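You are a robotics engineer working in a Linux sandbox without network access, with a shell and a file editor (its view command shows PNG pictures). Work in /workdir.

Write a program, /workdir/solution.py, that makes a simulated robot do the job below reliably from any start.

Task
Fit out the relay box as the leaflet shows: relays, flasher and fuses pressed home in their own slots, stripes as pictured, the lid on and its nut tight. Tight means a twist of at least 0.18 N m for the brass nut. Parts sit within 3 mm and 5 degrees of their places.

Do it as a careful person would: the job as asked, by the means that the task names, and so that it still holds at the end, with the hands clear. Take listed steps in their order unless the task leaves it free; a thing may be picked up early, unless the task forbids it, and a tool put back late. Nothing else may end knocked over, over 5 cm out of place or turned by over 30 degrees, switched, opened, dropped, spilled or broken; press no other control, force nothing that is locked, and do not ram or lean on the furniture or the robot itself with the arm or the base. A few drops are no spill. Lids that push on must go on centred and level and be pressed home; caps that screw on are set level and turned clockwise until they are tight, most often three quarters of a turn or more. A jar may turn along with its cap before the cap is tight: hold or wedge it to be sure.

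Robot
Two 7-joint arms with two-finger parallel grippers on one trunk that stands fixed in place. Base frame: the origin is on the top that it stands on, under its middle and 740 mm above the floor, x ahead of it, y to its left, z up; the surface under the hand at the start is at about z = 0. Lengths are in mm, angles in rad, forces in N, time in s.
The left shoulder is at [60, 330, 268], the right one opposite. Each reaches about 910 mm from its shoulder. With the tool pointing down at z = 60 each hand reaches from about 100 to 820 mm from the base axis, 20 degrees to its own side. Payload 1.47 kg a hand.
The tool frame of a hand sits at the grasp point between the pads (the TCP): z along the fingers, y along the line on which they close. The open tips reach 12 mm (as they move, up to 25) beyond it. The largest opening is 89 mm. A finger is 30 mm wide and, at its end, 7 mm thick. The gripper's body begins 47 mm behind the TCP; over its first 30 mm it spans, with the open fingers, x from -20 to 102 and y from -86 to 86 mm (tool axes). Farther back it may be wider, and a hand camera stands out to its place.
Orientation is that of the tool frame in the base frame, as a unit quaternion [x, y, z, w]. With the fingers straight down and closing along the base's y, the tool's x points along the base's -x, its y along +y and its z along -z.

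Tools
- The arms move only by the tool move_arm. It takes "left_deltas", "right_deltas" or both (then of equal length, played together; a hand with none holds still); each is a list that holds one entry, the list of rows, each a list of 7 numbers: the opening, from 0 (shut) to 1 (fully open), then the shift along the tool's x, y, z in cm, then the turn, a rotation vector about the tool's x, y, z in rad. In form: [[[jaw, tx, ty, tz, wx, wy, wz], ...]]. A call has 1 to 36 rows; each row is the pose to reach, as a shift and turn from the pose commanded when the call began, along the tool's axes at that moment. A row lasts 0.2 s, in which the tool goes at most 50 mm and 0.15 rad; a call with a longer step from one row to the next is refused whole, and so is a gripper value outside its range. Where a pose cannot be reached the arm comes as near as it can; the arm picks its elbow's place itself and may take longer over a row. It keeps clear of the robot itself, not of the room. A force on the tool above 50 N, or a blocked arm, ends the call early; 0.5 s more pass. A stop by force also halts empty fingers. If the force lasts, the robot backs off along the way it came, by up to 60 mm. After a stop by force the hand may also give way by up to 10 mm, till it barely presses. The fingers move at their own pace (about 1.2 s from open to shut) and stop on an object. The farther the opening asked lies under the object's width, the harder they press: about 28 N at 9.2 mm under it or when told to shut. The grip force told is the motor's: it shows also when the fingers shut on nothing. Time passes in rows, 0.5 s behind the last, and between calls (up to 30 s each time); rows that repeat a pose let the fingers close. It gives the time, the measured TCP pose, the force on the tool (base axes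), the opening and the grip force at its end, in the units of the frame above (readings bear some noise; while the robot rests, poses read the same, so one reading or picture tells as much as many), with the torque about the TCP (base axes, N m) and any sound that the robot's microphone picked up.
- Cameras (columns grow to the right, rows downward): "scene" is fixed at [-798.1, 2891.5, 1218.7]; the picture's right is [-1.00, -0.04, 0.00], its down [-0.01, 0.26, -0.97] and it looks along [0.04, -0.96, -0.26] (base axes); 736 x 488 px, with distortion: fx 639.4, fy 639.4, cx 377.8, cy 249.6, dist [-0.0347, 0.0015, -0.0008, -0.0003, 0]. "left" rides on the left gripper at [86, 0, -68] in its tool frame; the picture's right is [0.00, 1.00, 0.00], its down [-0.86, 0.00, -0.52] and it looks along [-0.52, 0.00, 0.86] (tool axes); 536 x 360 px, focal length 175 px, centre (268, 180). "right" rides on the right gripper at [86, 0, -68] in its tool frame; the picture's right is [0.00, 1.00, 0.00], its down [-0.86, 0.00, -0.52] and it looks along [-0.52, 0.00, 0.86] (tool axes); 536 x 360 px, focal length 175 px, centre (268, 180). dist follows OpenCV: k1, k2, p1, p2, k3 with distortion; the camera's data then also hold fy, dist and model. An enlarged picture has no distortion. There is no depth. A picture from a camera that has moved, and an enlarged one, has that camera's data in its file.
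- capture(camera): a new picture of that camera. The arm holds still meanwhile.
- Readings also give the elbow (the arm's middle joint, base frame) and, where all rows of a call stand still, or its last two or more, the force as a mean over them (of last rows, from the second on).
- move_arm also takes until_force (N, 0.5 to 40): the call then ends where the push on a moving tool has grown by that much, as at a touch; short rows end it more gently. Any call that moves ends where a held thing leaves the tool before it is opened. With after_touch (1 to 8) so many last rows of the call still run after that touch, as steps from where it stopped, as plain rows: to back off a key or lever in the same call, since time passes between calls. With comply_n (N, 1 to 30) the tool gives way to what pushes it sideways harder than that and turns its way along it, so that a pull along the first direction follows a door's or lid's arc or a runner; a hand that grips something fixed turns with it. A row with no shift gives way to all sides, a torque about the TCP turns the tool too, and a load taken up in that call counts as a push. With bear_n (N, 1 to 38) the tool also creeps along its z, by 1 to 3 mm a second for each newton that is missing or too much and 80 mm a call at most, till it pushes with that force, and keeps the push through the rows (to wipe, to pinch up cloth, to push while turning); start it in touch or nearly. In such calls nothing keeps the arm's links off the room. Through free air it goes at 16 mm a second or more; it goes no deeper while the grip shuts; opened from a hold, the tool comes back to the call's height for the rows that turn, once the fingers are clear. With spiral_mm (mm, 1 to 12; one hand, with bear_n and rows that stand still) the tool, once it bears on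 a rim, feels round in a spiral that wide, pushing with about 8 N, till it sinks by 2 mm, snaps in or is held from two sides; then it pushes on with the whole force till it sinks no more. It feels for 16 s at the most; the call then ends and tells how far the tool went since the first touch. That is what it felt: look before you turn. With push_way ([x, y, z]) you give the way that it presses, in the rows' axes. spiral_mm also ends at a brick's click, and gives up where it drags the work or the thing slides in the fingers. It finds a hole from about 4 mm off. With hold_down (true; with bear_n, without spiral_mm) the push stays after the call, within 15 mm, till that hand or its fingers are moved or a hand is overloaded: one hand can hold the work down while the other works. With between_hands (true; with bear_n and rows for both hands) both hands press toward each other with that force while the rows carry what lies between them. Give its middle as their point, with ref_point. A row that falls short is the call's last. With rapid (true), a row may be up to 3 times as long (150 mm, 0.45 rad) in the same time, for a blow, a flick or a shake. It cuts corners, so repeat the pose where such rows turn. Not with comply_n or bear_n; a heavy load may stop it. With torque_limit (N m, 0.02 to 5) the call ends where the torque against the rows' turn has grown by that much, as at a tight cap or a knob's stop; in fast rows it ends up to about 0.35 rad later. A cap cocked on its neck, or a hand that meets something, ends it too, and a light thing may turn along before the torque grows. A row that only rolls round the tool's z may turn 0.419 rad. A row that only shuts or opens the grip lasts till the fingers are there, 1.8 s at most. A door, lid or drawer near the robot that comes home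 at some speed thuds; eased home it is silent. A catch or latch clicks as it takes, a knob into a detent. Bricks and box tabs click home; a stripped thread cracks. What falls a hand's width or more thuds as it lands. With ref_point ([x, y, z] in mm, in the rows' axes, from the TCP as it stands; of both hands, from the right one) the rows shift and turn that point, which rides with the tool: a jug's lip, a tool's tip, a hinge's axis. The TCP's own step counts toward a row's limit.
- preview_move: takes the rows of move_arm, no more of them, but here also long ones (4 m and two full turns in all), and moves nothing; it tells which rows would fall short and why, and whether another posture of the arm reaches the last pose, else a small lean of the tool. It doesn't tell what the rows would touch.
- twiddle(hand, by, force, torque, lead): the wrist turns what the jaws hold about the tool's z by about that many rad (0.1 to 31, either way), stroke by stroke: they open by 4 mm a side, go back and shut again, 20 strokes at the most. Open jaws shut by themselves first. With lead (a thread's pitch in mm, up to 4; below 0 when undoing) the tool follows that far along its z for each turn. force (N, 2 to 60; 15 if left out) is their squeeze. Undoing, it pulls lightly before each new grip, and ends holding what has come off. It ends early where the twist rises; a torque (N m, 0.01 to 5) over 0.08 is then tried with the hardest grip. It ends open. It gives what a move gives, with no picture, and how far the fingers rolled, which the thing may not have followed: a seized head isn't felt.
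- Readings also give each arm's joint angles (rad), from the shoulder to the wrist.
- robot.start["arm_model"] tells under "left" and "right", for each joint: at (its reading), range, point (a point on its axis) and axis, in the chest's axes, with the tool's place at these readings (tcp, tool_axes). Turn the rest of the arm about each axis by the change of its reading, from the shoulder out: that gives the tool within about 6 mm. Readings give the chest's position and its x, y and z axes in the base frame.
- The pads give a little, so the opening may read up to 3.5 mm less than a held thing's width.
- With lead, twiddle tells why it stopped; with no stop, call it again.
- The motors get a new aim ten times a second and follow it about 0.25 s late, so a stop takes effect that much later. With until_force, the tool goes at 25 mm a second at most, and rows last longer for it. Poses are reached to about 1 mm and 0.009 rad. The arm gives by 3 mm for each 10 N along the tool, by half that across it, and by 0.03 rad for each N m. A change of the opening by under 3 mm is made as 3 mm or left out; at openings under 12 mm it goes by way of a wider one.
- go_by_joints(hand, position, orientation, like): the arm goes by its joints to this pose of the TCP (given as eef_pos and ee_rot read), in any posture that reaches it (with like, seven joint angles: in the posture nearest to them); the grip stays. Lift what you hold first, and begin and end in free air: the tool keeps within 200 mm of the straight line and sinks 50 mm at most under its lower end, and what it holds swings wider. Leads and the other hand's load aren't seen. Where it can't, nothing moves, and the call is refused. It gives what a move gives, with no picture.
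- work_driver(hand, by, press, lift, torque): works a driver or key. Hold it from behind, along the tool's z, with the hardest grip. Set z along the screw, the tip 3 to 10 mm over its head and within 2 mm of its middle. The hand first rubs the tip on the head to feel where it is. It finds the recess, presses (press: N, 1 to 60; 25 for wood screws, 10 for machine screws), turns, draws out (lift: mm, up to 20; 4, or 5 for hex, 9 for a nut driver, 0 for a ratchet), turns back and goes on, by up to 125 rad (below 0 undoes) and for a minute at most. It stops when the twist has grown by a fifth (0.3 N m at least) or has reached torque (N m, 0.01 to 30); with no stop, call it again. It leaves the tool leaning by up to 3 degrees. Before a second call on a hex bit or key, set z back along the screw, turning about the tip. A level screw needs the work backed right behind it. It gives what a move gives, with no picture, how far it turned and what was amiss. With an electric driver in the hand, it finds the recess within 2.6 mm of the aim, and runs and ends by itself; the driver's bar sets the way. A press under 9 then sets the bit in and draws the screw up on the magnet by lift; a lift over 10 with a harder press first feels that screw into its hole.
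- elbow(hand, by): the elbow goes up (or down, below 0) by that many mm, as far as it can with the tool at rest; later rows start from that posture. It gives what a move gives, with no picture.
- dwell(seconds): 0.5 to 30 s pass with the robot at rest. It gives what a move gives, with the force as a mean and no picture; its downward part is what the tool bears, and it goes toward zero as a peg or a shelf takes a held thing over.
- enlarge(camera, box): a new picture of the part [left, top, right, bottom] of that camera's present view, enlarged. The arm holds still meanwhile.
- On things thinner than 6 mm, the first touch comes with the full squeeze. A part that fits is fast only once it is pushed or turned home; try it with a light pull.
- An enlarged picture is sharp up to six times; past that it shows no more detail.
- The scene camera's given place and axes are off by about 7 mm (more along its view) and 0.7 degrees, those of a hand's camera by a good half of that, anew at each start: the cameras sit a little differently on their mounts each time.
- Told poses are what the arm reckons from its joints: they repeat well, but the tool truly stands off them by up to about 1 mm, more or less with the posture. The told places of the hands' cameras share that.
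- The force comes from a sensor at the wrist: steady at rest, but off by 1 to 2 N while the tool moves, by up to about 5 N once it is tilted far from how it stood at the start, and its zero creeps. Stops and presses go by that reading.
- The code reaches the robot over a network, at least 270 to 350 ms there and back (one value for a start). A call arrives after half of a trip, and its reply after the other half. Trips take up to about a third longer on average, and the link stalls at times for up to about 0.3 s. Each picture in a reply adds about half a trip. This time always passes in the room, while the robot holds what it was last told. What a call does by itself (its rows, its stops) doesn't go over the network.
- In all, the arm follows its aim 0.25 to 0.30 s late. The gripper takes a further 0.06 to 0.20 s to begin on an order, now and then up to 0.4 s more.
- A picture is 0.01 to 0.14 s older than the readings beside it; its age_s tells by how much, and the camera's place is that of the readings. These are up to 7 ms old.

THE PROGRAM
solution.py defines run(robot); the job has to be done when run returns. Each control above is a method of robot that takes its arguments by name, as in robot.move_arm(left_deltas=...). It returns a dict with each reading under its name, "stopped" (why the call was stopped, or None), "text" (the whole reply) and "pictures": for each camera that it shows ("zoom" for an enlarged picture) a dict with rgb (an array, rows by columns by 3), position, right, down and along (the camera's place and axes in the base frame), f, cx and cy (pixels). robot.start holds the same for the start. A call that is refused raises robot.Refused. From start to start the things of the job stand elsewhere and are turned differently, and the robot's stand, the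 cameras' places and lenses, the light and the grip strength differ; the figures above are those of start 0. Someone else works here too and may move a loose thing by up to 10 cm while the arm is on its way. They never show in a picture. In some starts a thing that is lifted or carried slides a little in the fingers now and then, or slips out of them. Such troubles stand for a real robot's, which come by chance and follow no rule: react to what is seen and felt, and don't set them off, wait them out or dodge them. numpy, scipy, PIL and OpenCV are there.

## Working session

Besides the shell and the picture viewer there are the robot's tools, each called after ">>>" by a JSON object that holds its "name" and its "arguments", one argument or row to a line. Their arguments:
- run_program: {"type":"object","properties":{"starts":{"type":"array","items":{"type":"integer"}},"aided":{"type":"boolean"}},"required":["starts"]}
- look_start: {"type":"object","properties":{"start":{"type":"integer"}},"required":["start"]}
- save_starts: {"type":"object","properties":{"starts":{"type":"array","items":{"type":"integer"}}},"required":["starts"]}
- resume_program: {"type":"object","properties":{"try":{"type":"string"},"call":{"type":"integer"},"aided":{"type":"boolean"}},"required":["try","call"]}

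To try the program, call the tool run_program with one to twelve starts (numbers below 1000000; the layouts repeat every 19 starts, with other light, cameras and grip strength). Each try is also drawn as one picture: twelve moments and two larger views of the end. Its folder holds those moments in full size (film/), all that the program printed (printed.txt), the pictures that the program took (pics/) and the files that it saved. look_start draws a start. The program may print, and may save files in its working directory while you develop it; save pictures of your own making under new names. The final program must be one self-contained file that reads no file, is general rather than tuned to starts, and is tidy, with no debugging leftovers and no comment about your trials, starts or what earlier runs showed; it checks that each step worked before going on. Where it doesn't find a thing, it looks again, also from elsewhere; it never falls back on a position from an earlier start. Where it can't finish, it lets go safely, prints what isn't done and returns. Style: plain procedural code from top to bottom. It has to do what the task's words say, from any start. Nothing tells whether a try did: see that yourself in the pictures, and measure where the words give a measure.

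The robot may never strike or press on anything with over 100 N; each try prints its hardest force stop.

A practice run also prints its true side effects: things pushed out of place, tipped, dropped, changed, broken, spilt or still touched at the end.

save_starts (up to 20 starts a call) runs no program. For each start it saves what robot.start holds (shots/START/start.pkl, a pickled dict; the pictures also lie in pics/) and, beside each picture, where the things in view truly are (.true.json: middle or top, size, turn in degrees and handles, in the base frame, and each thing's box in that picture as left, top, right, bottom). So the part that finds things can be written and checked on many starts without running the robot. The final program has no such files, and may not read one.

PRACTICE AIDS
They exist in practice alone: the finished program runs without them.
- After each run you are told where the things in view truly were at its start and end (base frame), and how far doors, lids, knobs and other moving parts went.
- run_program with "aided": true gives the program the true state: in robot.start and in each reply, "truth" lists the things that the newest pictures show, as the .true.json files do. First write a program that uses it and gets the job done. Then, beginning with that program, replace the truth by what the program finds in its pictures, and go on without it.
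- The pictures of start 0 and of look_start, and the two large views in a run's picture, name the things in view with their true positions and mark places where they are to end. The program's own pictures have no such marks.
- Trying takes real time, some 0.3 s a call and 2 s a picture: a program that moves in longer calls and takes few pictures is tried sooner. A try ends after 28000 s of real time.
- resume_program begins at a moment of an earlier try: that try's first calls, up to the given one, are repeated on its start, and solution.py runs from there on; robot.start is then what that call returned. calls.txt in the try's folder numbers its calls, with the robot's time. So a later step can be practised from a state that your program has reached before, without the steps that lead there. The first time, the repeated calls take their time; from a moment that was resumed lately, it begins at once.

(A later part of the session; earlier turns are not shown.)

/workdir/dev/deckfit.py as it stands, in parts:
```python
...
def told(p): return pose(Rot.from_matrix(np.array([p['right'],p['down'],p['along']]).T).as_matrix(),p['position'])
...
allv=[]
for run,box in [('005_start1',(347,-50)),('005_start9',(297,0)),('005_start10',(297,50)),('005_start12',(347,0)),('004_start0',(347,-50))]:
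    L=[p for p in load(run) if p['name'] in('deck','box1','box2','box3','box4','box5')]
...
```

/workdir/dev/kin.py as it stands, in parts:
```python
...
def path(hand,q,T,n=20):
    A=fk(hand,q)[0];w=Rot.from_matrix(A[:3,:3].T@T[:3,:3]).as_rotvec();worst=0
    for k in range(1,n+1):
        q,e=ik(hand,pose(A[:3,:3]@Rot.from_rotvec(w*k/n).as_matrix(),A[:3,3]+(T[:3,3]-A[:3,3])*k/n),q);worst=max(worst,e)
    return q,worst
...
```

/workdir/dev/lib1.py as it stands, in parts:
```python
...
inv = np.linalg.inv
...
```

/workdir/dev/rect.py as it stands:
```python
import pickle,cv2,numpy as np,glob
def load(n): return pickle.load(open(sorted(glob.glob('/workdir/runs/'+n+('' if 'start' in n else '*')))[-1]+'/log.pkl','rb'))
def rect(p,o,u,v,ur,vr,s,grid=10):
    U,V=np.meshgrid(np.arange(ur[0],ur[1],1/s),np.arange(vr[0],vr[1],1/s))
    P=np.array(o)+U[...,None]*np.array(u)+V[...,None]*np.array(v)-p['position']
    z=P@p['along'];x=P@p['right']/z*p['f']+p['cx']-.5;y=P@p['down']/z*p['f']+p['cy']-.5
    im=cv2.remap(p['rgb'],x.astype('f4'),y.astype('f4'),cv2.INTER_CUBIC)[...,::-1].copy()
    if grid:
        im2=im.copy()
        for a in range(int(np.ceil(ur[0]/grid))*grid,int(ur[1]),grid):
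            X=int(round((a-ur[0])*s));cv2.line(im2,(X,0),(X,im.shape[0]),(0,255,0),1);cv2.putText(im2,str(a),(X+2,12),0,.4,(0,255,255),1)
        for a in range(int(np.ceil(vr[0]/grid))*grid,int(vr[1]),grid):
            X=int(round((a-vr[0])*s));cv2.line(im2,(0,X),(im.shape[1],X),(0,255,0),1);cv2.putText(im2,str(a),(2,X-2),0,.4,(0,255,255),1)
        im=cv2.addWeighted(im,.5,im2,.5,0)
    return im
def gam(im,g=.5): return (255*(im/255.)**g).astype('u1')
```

```bash
cd /workdir
cat > dev/p1_head.py <<'E'
"""Fits out the relay box: relays, flasher, fuses, lid and nut, in the leaflet's order.

Lengths are in mm.  Poses are 4 x 4 matrices in the base frame.  Each hand camera is first
calibrated on the box's deck; parts are then measured by fitting their edges in the pictures.
"""
import cv2
import numpy as np
from numpy.linalg import inv, norm
from scipy.optimize import least_squares
from scipy.spatial.transform import Rotation

HANDS = ("left", "right")
S = {}


class Trouble(Exception):
    """A step did not work out."""


# ---------------------------------------------------------------- poses

def pose(R=np.eye(3), p=(0, 0, 0)):
    T = np.eye(4)
    T[:3, :3], T[:3, 3] = R, p
    return T


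def shift(x=0.0, y=0.0, z=0.0):
    return pose(p=(x, y, z))


def spin(w):
    return cv2.Rodrigues(np.array(w, float))[0]


def turn(axis, degrees):
    return pose(spin(np.eye(3)["xyz".index(axis)] * np.radians(degrees)))


def rotvec(T):
    return Rotation.from_matrix(T[:3, :3]).as_rotvec()


def small(v):
    """The pose of a shift and a rotation vector."""
    return pose(spin(v[3:6]), v[:3])


def apply(T, points):
    return np.asarray(points, float) @ T[:3, :3].T + T[:3, 3]


def unit(v):
    return v / np.maximum(norm(v, axis=-1, keepdims=True), 1e-9)


def heading(T):
    return np.degrees(np.arctan2(T[1, 0], T[0, 0]))


def down(p, yaw=0.0, pitch=0.0):
    """Tool pointing down at p; at yaw 0 its camera is on the robot's side."""
    return shift(*p) @ turn("z", yaw) @ turn("y", 180 + pitch)

E
cat > dev/p2_models.py <<'E'

# ---------------------------------------------------------------- shapes
# An edge sample is a row: point, direction, the normals of its two faces, the way to its
# brighter side (if known), its weight and whether it lies on a smoothly curved face.
# A block is a pair of a pose and half sizes.

def edge(a, b, n1, n2, brighter=(0, 0, 0), weight=1.0, smooth=0, spacing=2.5):
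    a, b = np.array(a, float), np.array(b, float)
    length = norm(b - a)
    count = int(np.clip(round(length / spacing), 1, 16))
    span = max(0.3, 1 - 1.6 / length)
    return [[*((a + b) / 2 + (b - a) * span * ((k + 0.5) / count - 0.5)), *unit(b - a),
             *n1, *n2, *brighter, weight, smooth] for k in range(count)]


def sides(outline):
    """Ends and outward normal of each side of an anticlockwise outline."""
    corners = np.c_[outline, np.zeros(len(outline))]
    return [(a, b, unit(np.cross(b - a, (0, 0, 1))))
            for a, b in zip(corners, np.roll(corners, -1, 0))]


def prism(outline, low, high, smooth=0, bevel=0.0):
    up, rows, walls = np.array([0.0, 0, 1]), [], sides(outline)
    for (a, b, n), (_, _, before) in zip(walls, walls[-1:] + walls):
        for z, cap in ((low, -up), (high, up)):
            offset = z * up - bevel * (n + cap)
            rows += edge(a + offset, b + offset, n, cap)
        a = a - bevel * unit(n + before) * (1 if smooth else 1.4)
        rows += edge(a + low * up, a + high * up, n, before, smooth=smooth)
    return rows


def mark(outline, z, shade, weight=1.0, face=1):
    """A flat mark; shade is 1 if it is brighter than its ground, -1 if darker, 0 if either."""
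    up = np.array([0.0, 0, 1])
    return [row for a, b, n in sides(outline)
            for row in edge(a + z * up, b + z * up, face * up, face * up, -shade * n, weight)]


def oblong(x, y, length, width):
    return np.array([(-1, -1), (1, -1), (1, 1), (-1, 1)]) * (length / 2, width / 2) + (x, y)


def circle(radius, count=32):
    angles = np.arange(count) * 2 * np.pi / count
    return radius * np.c_[np.cos(angles), np.sin(angles)]


def moved(T, rows):
    rows = np.array(rows, float)
    rows[:, :15] = (rows[:, :15].reshape(-1, 3) @ T[:3, :3].T).reshape(-1, 15)
    rows[:, :3] += T[:3, 3]
    return list(rows)


def block(x, y, z):
    """A block from its ranges along the three axes."""
    ranges = np.sort(np.array([x, y, z], float), axis=1)
    return shift(*ranges.mean(1)), (ranges[:, 1] - ranges[:, 0]) / 2


def placed(T, blocks):
    return [(T @ B, half) for B, half in blocks]


# The box's frame: origin on the deck at the stud, x toward the relays.
DECK_HEIGHT, STUD_LENGTH, BOARD_HEIGHT = 58.0, 68.0, 12.0
RELAY_SEATS = [shift(29.85, 47.5 * (1.5 - k)) for k in range(4)]
FUSE_SEATS = [shift(-22.85, 30 * (2.5 - k)) for k in range(6)]
RELAY_PINS = [(8.78, 0, 1), (0, 8.78, 0), (0, -8.78, 0), (-8.78, 0, 0)]
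FLASHER_PINS = [(8.25, 0, 1), (-3.1, 8.25, 0), (-3.1, -8.25, 0)]


def deck_shape():
    rows = mark(oblong(0, 0, 111.6, 194.2), 0, 1, 0.5)
    for seat in FUSE_SEATS:
        rows += moved(seat, mark(oblong(0, 0, 28, 4), 0, -1)
                      + mark(oblong(-25.8, 0, 11.6, 25), 0, 1))
    for seat in RELAY_SEATS[:3]:
        rows += moved(seat, mark(oblong(19.6, 0, 4.3, 22.9), 0, 1))
    rows += moved(RELAY_SEATS[3], mark(oblong(19.6, 0, 4.3, 12.3), 0, -1))
    for seat, pins in zip(RELAY_SEATS, [RELAY_PINS] * 3 + [FLASHER_PINS]):
        for x, y, across in pins:
            rows += moved(seat @ shift(x, y) @ turn("z", 90 * across),
                          mark(oblong(0, 0, 9.4, 4), 0, -1))
    return {"edges": np.array(rows), "solid": [block((-3, 3), (-3, 3), (0, STUD_LENGTH))]}


def blade(width, length):
    """A flat blade that hangs from the origin, in the x-z plane."""
    w = width / 2
    outline = [(-w, 0), (-w, 1.8 - length), (1.5 - w, -length), (w - 1.5, -length),
               (w, 1.8 - length), (w, 0)]
    rows = [row for a, b, n in sides(outline)[:-1]
            for row in edge(a, b, (0, 0, 1), (0, 0, -1))]
    return moved(turn("x", 90), rows)


# A part's frame: origin in the middle of the face that it is seated on, axes as the box's.
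def fuse_shape():
    rows = prism(oblong(0, 0, 29.2, 8.9), 0, 21.6, bevel=0.15)
    for x in (-8.4, 8.4):
        rows += moved(shift(x), blade(8.2, 12.7))
    return {"edges": np.array(rows), "half": (14.6, 4.45), "height": 21.6, "pins": 12.7,
            "solid": [block((-14.6, 14.6), (-4.45, 4.45), (0, 21.6))], "twins": (0, 180)}


def plug_shape(body, half, height, stripe, pins):
    rows = body + stripe
    for x, y, across in pins:
        rows += moved(shift(x, y) @ turn("z", 90 * across), blade(6.3, 11))
    return {"edges": np.array(rows), "half": (half, half), "height": height, "pins": 11.0,
            "twins": (0,)}


def relay_shape():
    shape = plug_shape(prism(oblong(0, 0, 28, 28), 0, 26, bevel=0.3), 14, 26,
                       mark(oblong(9.8, 0, 4.3, 22.9), 26, 1, 2), RELAY_PINS)
    return dict(shape, solid=[block((-14, 14), (-14, 14), (0, 26))])


def round_solid(radius, height):
    return [(turn("z", angle) @ B, half) for angle in (0, 45, 90, 135) for B, half in
            [block((-0.92 * radius, 0.92 * radius), (-0.38 * radius, 0.38 * radius), (0, height))]]


def flasher_shape():
    shape = plug_shape(prism(circle(15), 0, 32, 1, 0.3), 15, 32,
                       mark(oblong(9.5, 0, 4.3, 12.3), 32, -1, 3), FLASHER_PINS)
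    return dict(shape, solid=round_solid(15, 32), round=True)


def nut_shape():
    rows = prism(circle(13.3), 0, 15, 1, 0.3)
    rows += mark(circle(3.6, 16), 15, 0) + mark(circle(3.6, 16), 0, 0, face=-1)
    return {"edges": np.array(rows), "half": (13.3, 13.3), "height": 15.0, "pins": 0.0,
            "solid": round_solid(13.3, 15), "round": True, "twins": (0,)}


def lid_shape():
    rows = prism(oblong(0, 0, 32, 70), 52, 62, bevel=0.3) + mark(circle(4, 16), 62, 0, 2)
    return {"edges": np.array(rows), "half": (59, 99), "height": 62.0, "pins": 0.0,
            "solid": [block((-16, 16), (-35, 35), (52, 62))], "twins": (0, 180)}


DECK, FUSE, RELAY, FLASHER = deck_shape(), fuse_shape(), relay_shape(), flasher_shape()
NUT, LID = nut_shape(), lid_shape()

E
cat > dev/p3_fit.py <<'E'

# ---------------------------------------------------------------- fitting shapes to pictures

def make_view(picture, hand):
    axes = np.array([picture["right"], picture["down"], picture["along"]]).T
    rgb = np.ascontiguousarray(picture["rgb"])
    tone = cv2.GaussianBlur(255 * (rgb.astype("f4") / 255) ** 0.7, (0, 0), 0.8)
    return {"hand": hand, "rgb": rgb, "tone": tone, "f": picture["f"], "hide": [],
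            "centre": np.array([picture["cx"], picture["cy"]]) - 0.5,
            "told": pose(Rotation.from_matrix(axes).as_matrix(), picture["position"])}


def camera(view):
    return view["told"] @ S["mount_error"][view["hand"]]


def project(view, M, points):
    """Pixels of points whose frame has the pose M in the camera's."""
    c = apply(M, points)
    return c[..., :2] / np.maximum(c[..., 2:], 1) * view["f"] + view["centre"]


def sample(image, pixels):
    flat = pixels.astype("f4").reshape(len(pixels), -1, 2)
    values = cv2.remap(image, flat, None, cv2.INTER_LINEAR, borderMode=cv2.BORDER_REPLICATE)
    return values.reshape(pixels.shape[:-1] + image.shape[2:])


def in_picture(view, pixels, border=3):
    return ((pixels > border) & (pixels < np.array(view["rgb"].shape[1::-1]) - border)).all(-1)


def hidden(points, eye, blocks, grow=0.0):
    """Which points have one of the blocks between them and the eye."""
    result = np.zeros(len(points), bool)
    for B, half in blocks:
        start = (points - B[:3, 3]) @ B[:3, :3]
        way = (eye - points) @ B[:3, :3] + 1e-9
        a, b = (-half - grow - start) / way, (half + grow - start) / way
        result |= np.minimum(a, b).max(1).clip(0) < np.maximum(a, b).min(1).clip(max=1)
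    return result


def outline(view, shape, T, eye=None):
    """The shape's edge samples that the view shows: points, pixels, normals, signs, weights."""
    M = inv(camera(view) if eye is None else eye) @ T
    eye, rows = inv(M)[:3, 3], shape["edges"]
    ray = unit(eye - rows[:, :3])
    first, second = (rows[:, 6:9] * ray).sum(1), (rows[:, 9:12] * ray).sum(1)
    both = (first > 0) & (second > 0)
    weight = rows[:, 15] * np.where(both & (np.abs(first - second) > 1e-6), 0.4, 1)
    keep = (np.maximum(first, second) > 0) & ~(both & (rows[:, 16] > 0))
    keep &= np.abs((rows[:, 3:6] * ray).sum(1)) < 0.93
    rows, weight = rows[keep], weight[keep]
    pixels = project(view, M, rows[:, :3])
    keep = in_picture(view, pixels) & ~hidden(rows[:, :3], eye, shape["solid"], -0.5)
    keep &= ~hidden(apply(T, rows[:, :3]), apply(T, eye), view["hide"])
    rows, weight, pixels = rows[keep], weight[keep], pixels[keep]
    along = unit(project(view, M, rows[:, :3] + 0.1 * rows[:, 3:6]) - pixels)
    normals = along[:, ::-1] * (1, -1)
    bright = project(view, M, rows[:, :3] + 0.1 * rows[:, 12:15]) - pixels
    signs = np.sign((bright * normals).sum(1).round(9))
    return rows[:, :3], pixels, normals, signs, weight


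def edge_offsets(view, pixels, normals, signs, reach):
    """How far along each normal the picture's edge lies (pixels), and how clear it is (0..1)."""
    steps = np.arange(-np.ceil(reach) - 1, np.ceil(reach) + 1.1, 0.5)
    line = pixels[:, None] + steps[:, None] * normals[:, None]
    along = (normals[:, ::-1] * (1, -1))[:, None]
    profile = sum(sample(view["tone"], line + k * along) for k in (-3, -1.5, 0, 1.5, 3)) / 5
    slope, steps = profile[:, 3:] - profile[:, :-3], steps[1:-2] + 0.25
    strength = norm(slope, axis=2) * (signs[:, None] * slope.sum(2) >= 0)
    left, mid, right = strength[:, :-2], strength[:, 1:-1], strength[:, 2:]
    peak = (mid >= left) & (mid > right)
    merit = peak * np.sqrt(mid) * np.exp(-0.7 * (steps[1:-1] / reach) ** 2)
    at = np.arange(len(pixels)), merit.argmax(1)
    bend = np.minimum(left[at] - 2 * mid[at] + right[at], -1e-6)
    offsets = steps[1:-1][at[1]] + 0.25 * np.clip((left[at] - right[at]) / bend, -1, 1)
    return offsets, peak[at] * np.clip((mid[at] - 3) / 9, 0, 1)


def matches(view, shape, T, reach, eye=None):
    """Edge samples, with the pixels where the picture has them; reach is in mm."""
    points, pixels, normals, signs, weight = outline(view, shape, T, eye)
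    scale = view["f"] / max(20, (inv(camera(view)) @ T)[2, 3])
    if not len(points):
        return points, pixels, normals, weight, weight, scale
    offsets, clear = edge_offsets(view, pixels, normals, signs, max(1.5, reach * scale))
    return points, pixels + offsets[:, None] * normals, normals, weight, clear, scale


def refine(views, shape, T, spread, reaches=(2.5, 2, 1.5, 1, 0.7, 0.5, 0.5), prior=None):
    """Fits the pose; spread tells how far it may be off (mm and degrees, in its own axes).

    Gives the pose and the share of its edges that the pictures bear out.
    """
    prior = T if prior is None else prior
    stiffness = 1 / (np.array(spread) * np.r_[1, 1, 1, np.radians([1, 1, 1])]) ** 2
    for reach in reaches:
        found = [(view, matches(view, shape, T, reach)) for view in views]
        for _ in range(2):
            off = inv(prior) @ T
            H, g = np.diag(stiffness), -stiffness * np.r_[off[:3, 3], rotvec(off)]
            borne = total = 1e-9
            for view, (points, pixels, normals, weight, clear, scale) in found:
                M = inv(camera(view)) @ T
                c = apply(M, points)
                miss = ((pixels - project(view, M, points)) * normals).sum(1) / scale
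                pull = np.c_[normals, -(normals * c[:, :2]).sum(1) / c[:, 2]]
                pull = (pull * (view["f"] / scale / c[:, 2:])) @ M[:3, :3]
                J = np.c_[pull, np.cross(points, pull)]
                w = weight * clear / (1 + (miss / max(0.4 * reach, 0.5 / scale)) ** 2) / 0.3
                H, g = H + (J.T * w) @ J, g + (J.T * w) @ miss
                borne += (weight * clear * np.exp(-(miss / max(0.5, 1.2 / scale)) ** 2)).sum()
                total += weight.sum()
            T = T @ small(np.linalg.solve(H, g))
    return T, borne / max(total, 15)


def edge_maps(view, slack):
    """For eight directions, how clear an edge there is within slack pixels of each pixel."""
    slack = int(np.clip(round(slack), 1, 12))
    cache = view.setdefault("maps", {})
    if slack not in cache:
        tone = cv2.GaussianBlur(view["tone"], (0, 0), 0.5 + 0.15 * slack)
        gx, gy = (cv2.Sobel(tone, cv2.CV_32F, 1 - k, k) / 8 for k in (0, 1))
        xx, xy, yy = (gx * gx).sum(2), (gx * gy).sum(2), (gy * gy).sum(2)
        angle, size = 0.5 * np.arctan2(2 * xy, xx - yy), np.sqrt(xx + yy)
        size = np.clip((size - 1.5) / 4, 0, 1) * (size > 0.8 * cv2.dilate(size, np.ones((5, 5))))
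        disc = cv2.getStructuringElement(cv2.MORPH_ELLIPSE, (2 * slack + 1,) * 2)
        maps = [cv2.dilate((size * np.cos(angle - k * np.pi / 8) ** 16).astype("f4"), disc)
                for k in range(8)]
        cache[slack] = np.array([cv2.GaussianBlur(m, (0, 0), 0.6 * slack) for m in maps])
    return cache[slack]


def sweep(views, shape, T, offsets, slack):
    """How well the shape's edges are borne out when it is shifted by each of the offsets."""
    borne, total = np.zeros(len(offsets)), 0
    for view in views:
        points, pixels, normals, _, weight = outline(view, shape, T)
        M, middle = inv(camera(view)), apply(T, (0, 0, shape.get("height", 0) / 2))
        maps = edge_maps(view, slack * view["f"] / max(20, apply(M, middle)[2]))
        slide = project(view, M, middle + offsets) - project(view, M, middle)
        u, v = np.rint(pixels + slide[:, None]).astype(int).transpose(2, 0, 1)
        way = np.rint(np.arctan2(normals[:, 1], normals[:, 0]) * 8 / np.pi).astype(int) % 8
        borne += maps[way, v.clip(0, maps.shape[1] - 1), u.clip(0, maps.shape[2] - 1)] @ weight
        total += weight.sum()
    return borne / max(total, 15)


def grid(*axes):
    return np.array(np.meshgrid(*axes, indexing="ij"), float).reshape(len(axes), -1).T


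def span(reach, step):
    return np.arange(-(reach // step), reach // step + 1) * step


def calibrate(hand, views, box):
    """Finds how the hand's camera sits on its mount, and the box, from views of the deck."""
    sigma = np.r_[5, 5, 5, [0.01] * 3, 20, 20, 0.2, 0.1,
                  np.tile([0.4, 0.4, 0.4, 0.001, 0.001, 0.001], len(views))]
    found = []
    for view in views:
        offsets = grid(span(14, 1.5), span(14, 1.5), span(12, 3))
        scores = sweep([view], DECK, box, offsets, 1.0)
        T, _ = refine([view], DECK, shift(*offsets[scores.argmax()]) @ box,
                      (9, 9, 9, 0.2, 0.2, 2), (2, 1.5, 1, 1))
        T, score = refine([view], DECK, T, (9, 9, 9, 1, 1, 1), (0.8, 0.5, 0.5))
        if score < 0.5:
            raise Trouble("the box's deck is not plain in the %s camera" % hand)
        found.append(matches(view, DECK, T, 0.5))

    def residuals(x):
        T = box @ small([*x[6:9], 0, 0, x[9]])
        out = [x / sigma]
        for k, (view, (points, pixels, normals, weight, clear, _)) in enumerate(zip(views, found)):
            M = inv(view["told"] @ small(x[10 + 6 * k:16 + 6 * k]) @ small(x[:6])) @ T
            miss = ((project(view, M, points) - pixels) * normals).sum(1)
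            out.append(1.5 * weight * clear * miss / np.sqrt(1 + (miss / 0.6) ** 2))
        return np.concatenate(out)

    x = np.zeros(len(sigma))
    S["mount_error"][hand] = np.eye(4)
    x = least_squares(residuals, x, x_scale=sigma).x
    S["mount_error"][hand] = small(x[:6])
    return box @ small([*x[6:9], 0, 0, x[9]])

E
cat > dev/off.py <<'E'
import sys,pickle,time;sys.path.insert(0,'/workdir/dev')
from rect import load,rect,gam
for f in ('p1_head','p2_models','p3_fit'): exec(open(f'/workdir/dev/{f}.py').read())
np.set_printoptions(precision=2, suppress=True, linewidth=170)
def draw(view,shape,T,sc=1.5,col=(0,255,0)):
    im=cv2.resize(view['rgb'][...,::-1],None,fx=sc,fy=sc,interpolation=cv2.INTER_CUBIC).copy()
    for sh,TT in (zip(shape,T) if isinstance(shape,list) else [(shape,T)]):
        for u in outline(view,sh,TT)[1]: cv2.circle(im,tuple(np.rint(((u+.5)*sc-.5)*8).astype(int)),8,col,-1,cv2.LINE_AA,3)
    return im
def sheet(ims,cols=3):
    ims=list(ims)
    while len(ims)%cols: ims.append(ims[0]*0)
    cv2.imwrite('/workdir/v/a.png',np.vstack([np.hstack(ims[i:i+cols]) for i in range(0,len(ims),cols)]))
def setup(run,quiet=False):
    L=load(run);S['mount_error']={h:np.eye(4) for h in HANDS}
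    V=[dict(make_view(p,p['hand']),name=p['name'],truth=p['truth'],tcp=p['tcp'],width=p['width']) for p in L]
    c=[t for p in L for t in p['truth'] if t['name']=='relay box'][0]['centre']
    for h in HANDS:
        t=time.time()
        B=calibrate(h,[v for v in V if v['hand']==h and v['name']=='deck'],shift(c[0],c[1],58))
        X=S['mount_error'][h]
        if not quiet: print(run,h,X[:3,3],np.degrees(rotvec(X)),'box',B[:3,3]-[c[0],c[1],58],round(heading(B),2),round(time.time()-t,1))
    return V,B
E
cat > /tmp/a.py <<'E'
exec(open('/workdir/dev/off.py').read())
for s in (1,9,10,12): V,B=setup(f'005_start{s}')
E
python3 /tmp/a.py
```

```text
005_start1 left [ 0.25  3.29 -1.88] [-0.42 -0.31  0.43] box [-0.54  0.19 -0.01] -0.34 0.9Traceback (most recent call last):
  File "/tmp/a.py", line 2, in <module>
    for s in (1,9,10,12): V,B=setup(f'005_start{s}')
                              ~~~~~^^^^^^^^^^^^^^^^^
  File "<string>", line 20, in setup
  File "<string>", line 173, in calibrate
Trouble: the box's deck is not plain in the right camera
```

```bash
cd /workdir; cat > /tmp/a.py <<'E'
exec(open('/workdir/dev/off.py').read())
ims=[]
for run in ('005_start1','005_start9'):
  L=load(run);S['mount_error']={h:np.eye(4) for h in HANDS}
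  c=[t for p in L for t in p['truth'] if t['name']=='relay box'][0]['centre'];box=shift(c[0],c[1],58)
  for p in L[4:7]:
    view=make_view(p,p['hand'])
    offsets = grid(span(14, 1.5), span(14, 1.5), span(12, 3))
    scores = sweep([view], DECK, box, offsets, 1.0)
    T, s1 = refine([view], DECK, shift(*offsets[scores.argmax()]) @ box,(9, 9, 9, 0.2, 0.2, 2), (2, 1.5, 1, 1))
    T, score = refine([view], DECK, T, (9, 9, 9, 1, 1, 1), (0.8, 0.5, 0.5))
    print(offsets[scores.argmax()],scores.max(),s1,score,T[:3,3],np.degrees(rotvec(T)))
    ims.append(draw(view,DECK,T,1))
sheet(ims)
E
python3 /tmp/a.py
```

```text
[4.5 1.5 6. ] 0.5122024998638817 0.29330028115663875 0.469176489839835 [353.56 -48.82  54.55] [ 0.93 -3.64  0.11]
[ 1.5 -1.5  0. ] 0.5206420328777407 0.5446852623643081 0.5689234620792839 [349.37 -53.89  53.17] [ 0.84 -0.1   0.11]
[ 0. -3.  0.] 0.5531872394145625 0.4477741667583954 0.7599823078359236 [344.35 -53.52  49.46] [-0.02 -0.03  0.02]
[ 10.5  -3.  -12. ] 0.4662309977225212 0.5342660323223036 0.5259393071359522 [307.44  -3.    47.66] [-0.19 -0.6  -0.04]
[ 0.  -1.5  3. ] 0.5097049517252963 0.2725996721424392 0.3319392042328563 [297.12  -2.1   58.42] [1.68 0.01 0.27]
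[-1.5  1.5  3. ] 0.5296345810348928 0.32013703672669847 0.3303262099993798 [295.38   1.49  56.8 ] [ 0.26 -0.43 -0.  ]
```

View /workdir/v/a.png

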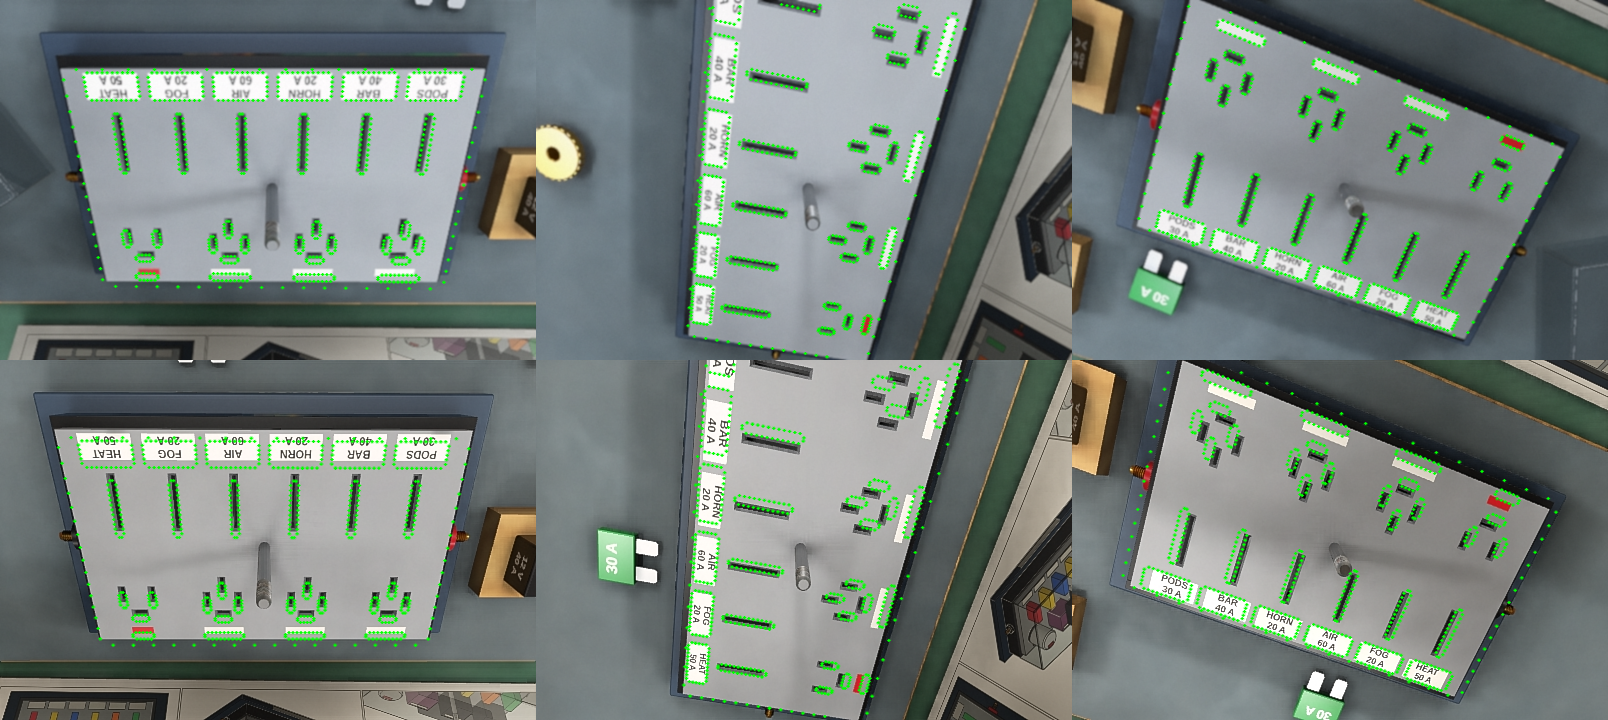

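```bash
cd /workdir; python3 - <<'E'
s=open('dev/p2_models.py').read()
a=s.index('def deck_shape():');b=s.index('def blade(')
s=s[:a]+'''def deck_shape():
    marks = []
    for seat in FUSE_SEATS:
        x, y = seat[:2, 3]
        marks += [(oblong(x, y, 28, 4), -1), (oblong(x - 25.8, y, 11.6, 25), 1)]
    for seat, pins in zip(RELAY_SEATS, [RELAY_PINS] * 3 + [FLASHER_PINS]):
        x, y = seat[:2, 3]
        marks.append((oblong(x + 19.6, y, 4.3, 22.9), 1) if pins is RELAY_PINS
                     else (oblong(x + 19.6, y, 4.3, 12.3), -1))
        marks += [(oblong(x + dx, y + dy, *((4, 9.4) if across else (9.4, 4))), -1)
                  for dx, dy, across in pins]
    rows = mark(oblong(0, 0, 111.6, 194.2), 0, 1, 0.5)
    drawing = np.zeros((4 * 105, 4 * 187), "f4")
    for corners, shade in marks:
        rows += mark(corners, 0, shade, 1 if shade > 0 else 0.6)
        corners = (corners[:, ::-1] + (93.5, 52.5)) * 4
        cv2.fillConvexPoly(drawing, corners.round().astype(int), 0.4 if shade > 0 else -1)
    return {"edges": np.array(rows), "solid": [block((-3, 3), (-3, 3), (0, STUD_LENGTH))],
            "drawing": drawing}


'''+s[b:]
open('dev/p2_models.py','w').write(s)
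s=open('dev/p3_fit.py').read()
a=s.index('        offsets = grid(span(14');b=s.index('        if score < 0.5:')
s=s[:a]+'''        T = max((match_deck(view, shift(z=z) @ box, 20, 1.0) for z in span(12, 2)),
                key=lambda match: match[1])[0]
        T, score = refine([view], DECK, T, (9, 9, 9, 1, 1, 1), (1.5, 1.2, 1, 0.8, 0.5, 0.5))
'''+s[b:]
s=s.replace('def calibrate(','''def plan_view(view, T, xs, ys):
    """The picture laid onto the x-y plane of T (rows along x), and where it has pixels."""
    points = np.c_[grid(xs, ys), np.zeros(len(xs) * len(ys))].reshape(len(xs), len(ys), 3)
    pixels = project(view, inv(camera(view)) @ T, points)
    return sample(view["rgb"], pixels), in_picture(view, pixels, 1)


def match_deck(view, T, reach, step):
    """The deck's best match within reach of T, at T's heading and height."""
    rows, columns = 2 * int(52.5 / step) + 1, 2 * int(93.5 / step) + 1
    drawing = cv2.resize(DECK["drawing"], (columns, rows), interpolation=cv2.INTER_AREA)
    n = int(reach / step)
    xs, ys = ((np.arange(size + 2 * n) - size // 2 - n) * step for size in (rows, columns))
    rgb, valid = plan_view(view, T, xs, ys)
    grey = rgb.astype("f4").mean(2)
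    detail = (grey - cv2.GaussianBlur(grey, (0, 0), 6 / step)) * valid + 1e-3 * grey
    drawing = cv2.GaussianBlur(drawing - cv2.GaussianBlur(drawing, (0, 0), 6 / step), (0, 0), 0.7)
    _, score, _, (j, i) = cv2.minMaxLoc(cv2.matchTemplate(detail, drawing, cv2.TM_CCOEFF_NORMED))
    return T @ shift((i - n) * step, (j - n) * step), score


def calibrate(''')
open('dev/p3_fit.py','w').write(s)
E
cat > /tmp/a.py <<'E'
exec(open('/workdir/dev/off.py').read())
for s in (1,9,10,12):
    V,B=setup(f'005_start{s}')
    for v in V[2:4]:
        t=time.time()
        m=sorted((match_deck(v,shift(300,0,58)@turn('z',a),200,2.0) for a in range(0,360,4)),key=lambda m:-m[1])
        print([(x[0][:2,3],round(heading(x[0])),round(x[1],2)) for x in m[:4]],time.time()-t)
    for v in V[4:10]:
        T,sc=refine([v],DECK,B,(2,2,2,.2,.2,.2),(1.5,1,.7,.5,.5));print(v['hand'],T[:3,3]-B[:3,3],round(sc,2),end=' ')
    print()
E
python3 /tmp/a.py
```

```text
005_start1 left [ 0.15  3.39 -1.87] [-0.38 -0.26  0.35] box [-0.52  0.14 -0.01] -0.24 0.5
005_start1 right [-0.98 -0.24 -9.47] [ 0.1  -0.14 -0.01] box [ 0.85 -0.29 -0.02] -0.02 0.5
[(array([346., -56.]), 0, 0.53), (array([342.12, -57.08]), -4, 0.32), (array([347.94, -54.79]), 4, 0.31), (array([341.38,  36.11]), 8, 0.25)] 0.8511662483215332
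[(array([348., -48.]), 0, 0.75), (array([349.38, -46.67]), 4, 0.41), (array([346.67, -49.38]), -4, 0.39), (array([ 339.06, -138.79]), -8, 0.31)] 0.8143186569213867
right [ 0.36 -0.21  0.54] 0.89 right [-0.12  0.58 -0.55] 0.82 right [-0.14 -0.29  0.11] 0.76 left [-0.98  0.55  0.66] 0.95 left [-1.54 -0.18 -0.55] 0.93 left [-1.44  0.65 -0.06] 0.9 
005_start9 left [ 0.55  3.64 -3.02] [-0.06 -0.14  0.02] box [ 0.79  0.46 -0.01] -0.04 0.5
005_start9 right [  0.84   0.21 -12.73] [-0.04  0.36 -0.15] box [ 0.51 -0.75 -0.02] 0.28 0.4
[(array([296.,  -4.]), 0, 0.66), (array([296.15,  -2.27]), 4, 0.4), (array([295.73,  -3.71]), -4, 0.37), (array([295.82,  29.71]), 8, 0.29)] 0.6754369735717773
[(array([296.,   2.]), 0, 0.73), (array([293.44,  93.77]), 4, 0.4), (array([291.87, -87.65]), -4, 0.37), (array([250.,   2.]), 180, 0.35)] 0.6848936080932617
right [ 0.41 -0.1   0.49] 0.96 right [-0.18  0.55 -0.56] 0.96 right [-0.09 -0.2   0.03] 0.92 left [0.49 1.42 0.8 ] 0.94 left [ 0.29  0.79 -0.58] 0.82 left [ 0.19  1.34 -0.07] 0.83 
005_start10 left [-1.4  -3.06 -1.76] [-0.31 -0.15  0.06] box [-0.11  0.71 -0.01] -0.13 0.5
005_start10 right [ 0.91 -1.3  -7.91] [-0.07  0.05 -0.25] box [-0.24 -1.19 -0.02] 0.02 0.3
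[(array([296.,  46.]), 0, 0.7), (array([296.65,  47.88]), 4, 0.39), (array([295.23,  46.45]), -4, 0.38), (array([250.,  76.]), 180, 0.32)] 0.7053351402282715
[(array([296.,  54.]), 0, 0.61), (array([291.36, -37.49]), -4, 0.37), (array([250.,  54.]), 180, 0.32), (array([298.28,  -4.13]), 4, 0.3)] 0.7363343238830566
right [ 0.28 -0.17  0.57] 0.96 right [-0.03  0.53 -0.63] 0.96 right [-0.19 -0.19  0.03] 0.93 left [0.43 0.37 0.63] 0.54 left [ 0.05  1.38 -0.61] 0.86 left [-0.    0.31 -0.08] 0.4 
005_start12 left [ 2.11 -0.65 -8.21] [-0.25 -0.02  0.2 ] box [-0.05  0.47 -0.02] 0.09 0.3
005_start12 right [-2.67  3.48 -7.4 ] [ 0.03  0.19 -0.22] box [-0.22 -0.75 -0.02] 0.24 0.3
[(array([348.,  -4.]), 0, 0.65), (array([348.3 ,  -2.64]), 4, 0.38), (array([345.75,  -5.2 ]), -4, 0.35), (array([302.,  26.]), 180, 0.29)] 0.7241442203521729
[(array([346.,   2.]), 0, 0.65), (array([347.88,   3.35]), 4, 0.38), (array([342.02, -87.14]), -4, 0.36), (array([300.,   4.]), 180, 0.32)] 0.7145624160766602
right [ 0.41 -0.17  0.5 ] 0.96 right [-0.13  0.66 -0.38] 0.93 right [-0.1  -0.25 -0.14] 0.89 left [0.5  1.3  0.67] 0.93 left [-0.01  0.81 -0.36] 0.92 left [ 0.2   1.41 -0.28] 0.87 
```

```bash
cd /workdir; cat > /tmp/a.py <<'E'
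exec(open('/workdir/dev/off.py').read())
def fingers(w):
    tip=12+np.sqrt(54.7**2-(35-(88.9-w)/2)**2)-42
    rows=[];sol=[]
    for s in(-1,1):
        rows+=prism(oblong(0,s*(w/2+3.5),30,7),tip-39,tip);sol.append(block((-15,15),(s*w/2,s*(w/2+7)),(tip-39,tip)))
    return {'edges':np.array(rows),'solid':sol}
ims=[]
for s in (1,9,10,12):
    V,B=setup(f'005_start{s}',True)
    for v in V[:2]:
        v['rgb']=gam(v['rgb'],.6)
        F=fingers(v['width'][v['hand']])
        im=draw(v,F,v['tcp'][v['hand']],3)
        ims.append(np.hstack([im[620:900,420:640],im[620:900,980:1200]]))
sheet(ims,4)
E
python3 /tmp/a.py
```

```text
(no output)
```

View /workdir/v/a.png

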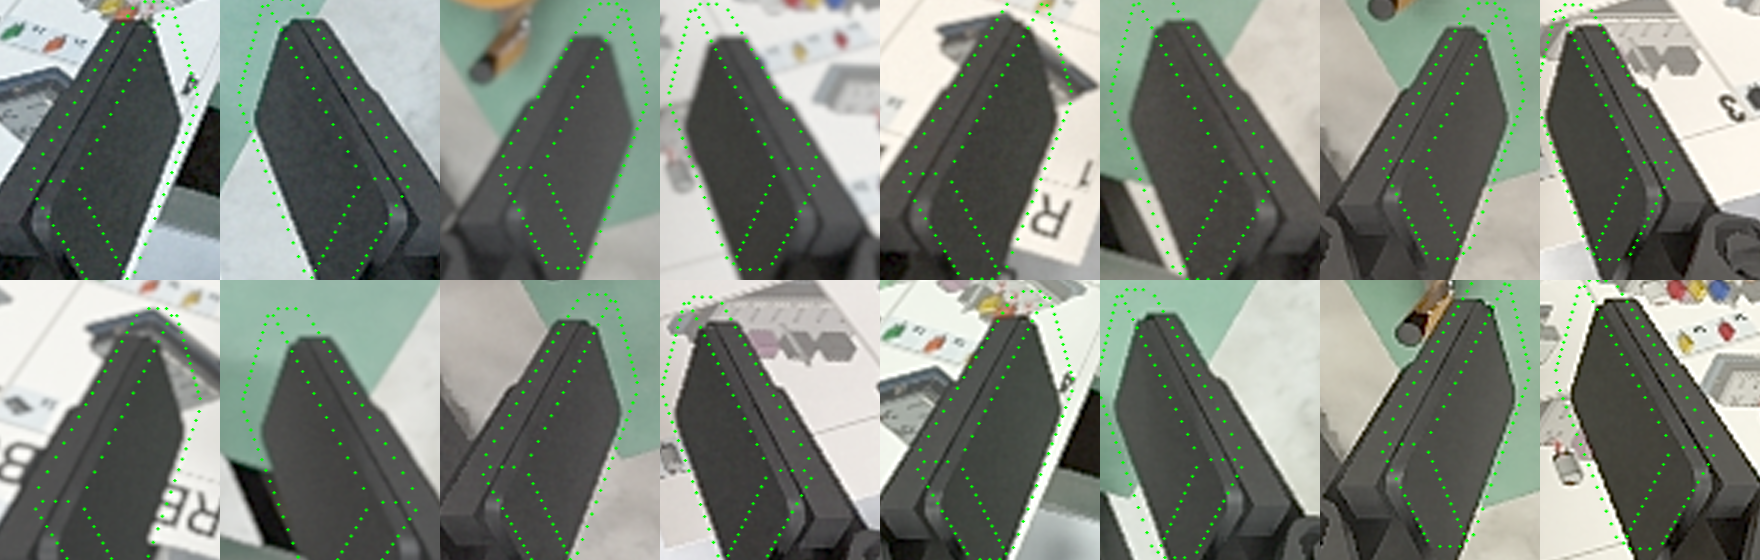

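```bash
cd /workdir; cat > /tmp/a.py <<'E'
exec(open('/workdir/dev/off.py').read())
for s in (1,9,10,12):
  V,B=setup(f'005_start{s}',True)
  box=shift(*B[:3,3].round(-0)); c=[t for v in V for t in v['truth'] if t['name']=='relay box'][0]['centre'];box=shift(c[0],c[1],58)
  for hand in HANDS:
    views=[v for v in V if v['hand']==hand and v['name'][:4] in('deck','surv')]
    found=[]
    for view in views:
        T = max((match_deck(view, shift(z=z) @ box, 20, 1.0) for z in span(12, 2)),key=lambda match: match[1])[0]
        T, score = refine([view], DECK, T, (9, 9, 9, 1, 1, 1), (1.5, 1.2, 1, 0.8, 0.5, 0.5))
        found.append(matches(view, DECK, T, 0.5))
    for mode in (0,1,2):
        sigma = np.r_[5, 5, 9, [0.01] * 3, 20, 20, 0.2, 0.1,np.tile([0.4, 0.4, 0.4, 0.001, 0.001, 0.001], len(views)),.05 if mode==1 else 1e-6,.05 if mode==2 else 1e-6]
        def residuals(x):
            T = box @ small([*x[6:9], 0, 0, x[9]])
            out = [x / sigma]
            for k, (view, (points, pixels, normals, weight, clear, _)) in enumerate(zip(views, found)):
                M = inv(view["told"] @ small(x[10 + 6 * k:16 + 6 * k]) @ small(x[:6])) @ T
                miss = ((project(dict(view,f=view['f']*(1+x[-2])), M, points*(1+x[-1])) - pixels) * normals).sum(1)
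                out.append(1.5 * weight * clear * miss / np.sqrt(1 + (miss / 0.6) ** 2))
            return np.concatenate(out)
        r=least_squares(residuals,np.zeros(len(sigma)),x_scale=sigma);x=r.x
        print(s,hand,mode,x[:3],np.degrees(x[3:6]),'box',x[6:9],np.degrees(x[9]).round(2),'f,scale %',x[-2:]*100,'cost %.1f prior %.1f'%(r.cost,(r.fun[:len(x)]**2).sum()/2))
E
python3 /tmp/a.py
```

```text
1 left 0 [-0.16  3.3  -1.87] [-0.4  -0.1   0.08] box [-0.56  0.14 -0.01] 0.07 f,scale % [ 0. -0.] cost 93.6 prior 4.4
1 left 1 [0.95 8.85 0.82] [-0.36  0.02  0.05] box [ 5.86  1.04 -0.  ] 0.13 f,scale % [ 0.1 -0. ] cost 289.5 prior 11.2
1 left 2 [-0.31  0.77  5.98] [-0.42 -0.15  0.13] box [-0.54  0.05  0.  ] 0.01 f,scale % [ 0.   -3.33] cost 58.6 prior 1.6
1 right 0 [-1.45 -0.2  -9.78] [ 0.13 -0.11 -0.15] box [ 0.73  0.25 -0.  ] 0.12 f,scale % [-0. -0.] cost 163.3 prior 12.8
1 right 1 [-0.8  -0.31 -9.34] [ 0.11 -0.34  0.27] box [0.72 0.03 0.  ] -0.35 f,scale % [-0.12 -0.  ] cost 144.1 prior 7.0
1 right 2 [-0.7  -2.85 -0.78] [ 0.09 -0.1  -0.05] box [ 0.89 -0.21  0.  ] 0.02 f,scale % [-0.   -3.57] cost 116.9 prior 1.0
9 left 0 [ 0.44  3.5  -3.22] [-0.1   0.07 -0.16] box [0.49 0.05 0.02] 0.21 f,scale % [-0. -0.] cost 133.2 prior 11.4
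9 left 1 [ 0.4   3.52 -2.92] [-0.09  0.08 -0.18] box [0.49 0.03 0.02] 0.23 f,scale % [-0.14 -0.  ] cost 133.1 prior 11.7
9 left 2 [0.26 1.62 3.99] [-0.02 -0.11 -0.06] box [0.8  0.38 0.  ] 0.05 f,scale % [-0.   -2.93] cost 91.1 prior 0.7
9 right 0 [  0.91   0.1  -12.96] [-0.08  0.13  0.21] box [ 0.18 -0.38  0.02] -0.14 f,scale % [ 0. -0.] cost 110.0 prior 11.1
9 right 1 [  0.85   0.11 -13.25] [-0.08  0.15  0.19] box [ 0.17 -0.39  0.02] -0.11 f,scale % [ 0.12 -0.  ] cost 109.9 prior 11.0
9 right 2 [ 1.21 -2.18 -4.52] [-0.04  0.29  0.04] box [ 0.52 -0.71  0.  ] 0.07 f,scale % [ 0.   -3.33] cost 70.4 prior 1.7
10 left 0 [ 2.83 -6.35 -4.22] [-0.17 -0.19 -0.43] box [-4.6  -3.87  0.02] 0.32 f,scale % [-0. -0.] cost 235.7 prior 10.0
10 left 1 [ 2.07 -6.1  -1.7 ] [-0.11  0.06 -0.65] box [-4.45 -3.97  0.03] 0.62 f,scale % [-1.11 -0.  ] cost 232.1 prior 9.0
10 left 2 [-1.79 -5.41  6.32] [-0.31 -0.08  0.01] box [-0.12  0.57  0.01] -0.05 f,scale % [ 0.   -3.41] cost 98.7 prior 1.6
10 right 0 [ 1.06 -1.59 -8.02] [-0.13 -0.11 -0.27] box [-0.5  -0.71  0.01] -0.02 f,scale % [ 0. -0.] cost 109.6 prior 14.2
10 right 1 [ 0.92 -1.59 -8.84] [-0.13 -0.06 -0.32] box [-0.51 -0.75  0.01] 0.04 f,scale % [ 0.37 -0.  ] cost 108.9 prior 13.4
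10 right 2 [ 1.14 -3.73  0.2 ] [-0.1   0.05 -0.22] box [-0.25 -1.1   0.  ] -0.01 f,scale % [ 0.   -3.35] cost 58.6 prior 1.1
12 left 0 [ 1.87 -0.84 -8.33] [-0.26  0.2   0.04] box [-0.21  0.01  0.  ] 0.32 f,scale % [ 0. -0.] cost 110.6 prior 11.6
12 left 1 [ 1.94 -0.86 -8.65] [-0.27  0.18  0.06] box [-0.22  0.02  0.  ] 0.29 f,scale % [ 0.14 -0.  ] cost 110.5 prior 11.6
12 left 2 [ 1.84 -3.1   0.  ] [-0.27 -0.05  0.26] box [-0.01  0.35  0.01] 0.03 f,scale % [-0.   -3.38] cost 76.6 prior 1.4
12 right 0 [-2.52  3.3  -7.61] [ 0.02 -0.05  0.05] box [-0.42 -0.29  0.  ] -0.1 f,scale % [-0. -0.] cost 110.5 prior 11.1
12 right 1 [-2.49  3.3  -7.48] [ 0.02 -0.06  0.06] box [-0.42 -0.29  0.  ] -0.12 f,scale % [-0.06 -0.  ] cost 110.5 prior 11.1
12 right 2 [-2.24  0.85  0.85] [ 0.01  0.14 -0.12] box [-0.24 -0.67  0.  ] 0.12 f,scale % [-0.   -3.41] cost 73.6 prior 1.3
```

```bash
cd /workdir; python3 - <<'E'
s=open('dev/p2_models.py').read()
for a,b in [('shift(29.85, 47.5 *','shift(29, 46 *'),('shift(-22.85, 30 *','shift(-22, 29 *'),('8.78','8.5'),('8.25','8'),('-3.1,','-3,'),
 ('oblong(x, y, 28, 4), -1), (oblong(x - 25.8, y, 11.6, 25)','oblong(x, y, 27.1, 3.9), -1), (oblong(x - 25, y, 11.2, 24.2)'),
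 ('x + 19.6, y, 4.3, 22.9','x + 19, y, 4.2, 22.2'),('x + 19.6, y, 4.3, 12.3','x + 19, y, 4.2, 12'),('(4, 9.4) if across else (9.4, 4)','(3.9, 9.1) if across else (9.1, 3.9)'),
 ('111.6, 194.2','108, 188'),('4 * 105, 4 * 187','4 * 106, 4 * 182'),('(93.5, 52.5)','(91, 53)'),('oblong(9.8, 0, 4.3, 22.9)','oblong(10, 0, 4.2, 22.2)'),('oblong(9.5, 0, 4.3, 12.3)','oblong(9.5, 0, 4.2, 12)')]:
    assert a in s,a
    s=s.replace(a,b)
open('dev/p2_models.py','w').write(s)
s=open('dev/p3_fit.py').read()
s=s.replace('52.5 / step','53 / step').replace('93.5 / step','91 / step').replace('1.5 * weight * clear * miss / np.sqrt(1 + (miss / 0.6) ** 2)','weight * clear * miss')
open('dev/p3_fit.py','w').write(s)
s=open('dev/off.py').read()
s=s.replace("v['name']=='deck'","v['name'][:4] in ('deck','surv')")
open('dev/off.py','w').write(s)
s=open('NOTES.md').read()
s=s[:s.index('- deck frame')]+'- deck dims are in dev/p2_models.py (fuse pitch is 29, relay pitch 46)\n'+s[s.index('- data:'):]
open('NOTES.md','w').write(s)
E
cat > /tmp/a.py <<'E'
exec(open('/workdir/dev/off.py').read())
def R(v,o,ur,vr,s,yaw=0,g=5):
    C=camera(v);p=dict(rgb=v['rgb'],position=C[:3,3],right=C[:3,0],down=C[:3,1],along=C[:3,2],f=v['f'],cx=v['centre'][0]+.5,cy=v['centre'][1]+.5)
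    T=turn('z',yaw);return rect(p,o,T[:3,0],-T[:3,1],ur,vr,s,g)
for s in (1,9,10,12): V,B=setup(f'005_start{s}')
ims=[R(V[10],[298,-309,74],(-40,40),(-25,25),6,-176),R(V[11],[298,-309,74],(-40,40),(-25,25),6,-176),R(V[12],[158,-147,15],(-20,20),(-12.5,12.5),12),
 R(V[26],[362,269,56],(-20,20),(-12.5,12.5),12),R(V[26],[362,213,62],(-5,35),(-12.5,12.5),12),R(V[26],[362,325,56],(-5,35),(-12.5,12.5),12)]
a=np.vstack([np.hstack(ims[:3]),np.hstack(ims[3:])])
b=np.hstack([R(V[2],[347,0,30],(-150,90),(-400,-70),3,0,20),R(V[2],[347,0,12],(-190,50),(-400,-70),3,0,20)])
cv2.imwrite('/workdir/v/a.png',np.vstack([a,b]))
E
python3 /tmp/a.py
```

```text
005_start1 left [-0.47  0.44  5.84] [-0.5  -0.11  0.05] box [-0.51  0.17  0.01] 0.09 0.4
005_start1 right [-0.9  -2.93 -1.32] [ 0.04 -0.11  0.15] box [ 0.91 -0.22  0.  ] -0.16 0.4
005_start9 left [0.47 0.73 4.56] [-0.18 -0.19 -0.02] box [0.74 0.48 0.01] -0.01 0.4
005_start9 right [ 1.18 -2.52 -4.61] [-0.11  0.29  0.14] box [ 0.56 -0.7  -0.01] -0.02 0.4
005_start10 left [-1.35 -6.15  6.01] [-0.51 -0.22  0.11] box [-0.15  0.73  0.02] -0.22 0.4
005_start10 right [ 1.27 -4.    0.01] [-0.16  0.02 -0.13] box [-0.22 -1.11 -0.  ] -0.11 0.4
005_start12 left [ 1.64 -3.29 -0.18] [-0.32  0.    0.16] box [0.02 0.5  0.  ] 0.14 0.4
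005_start12 right [-2.18  0.77  0.58] [-0.01  0.09  0.06] box [-0.17 -0.65 -0.  ] -0.05 0.4
```

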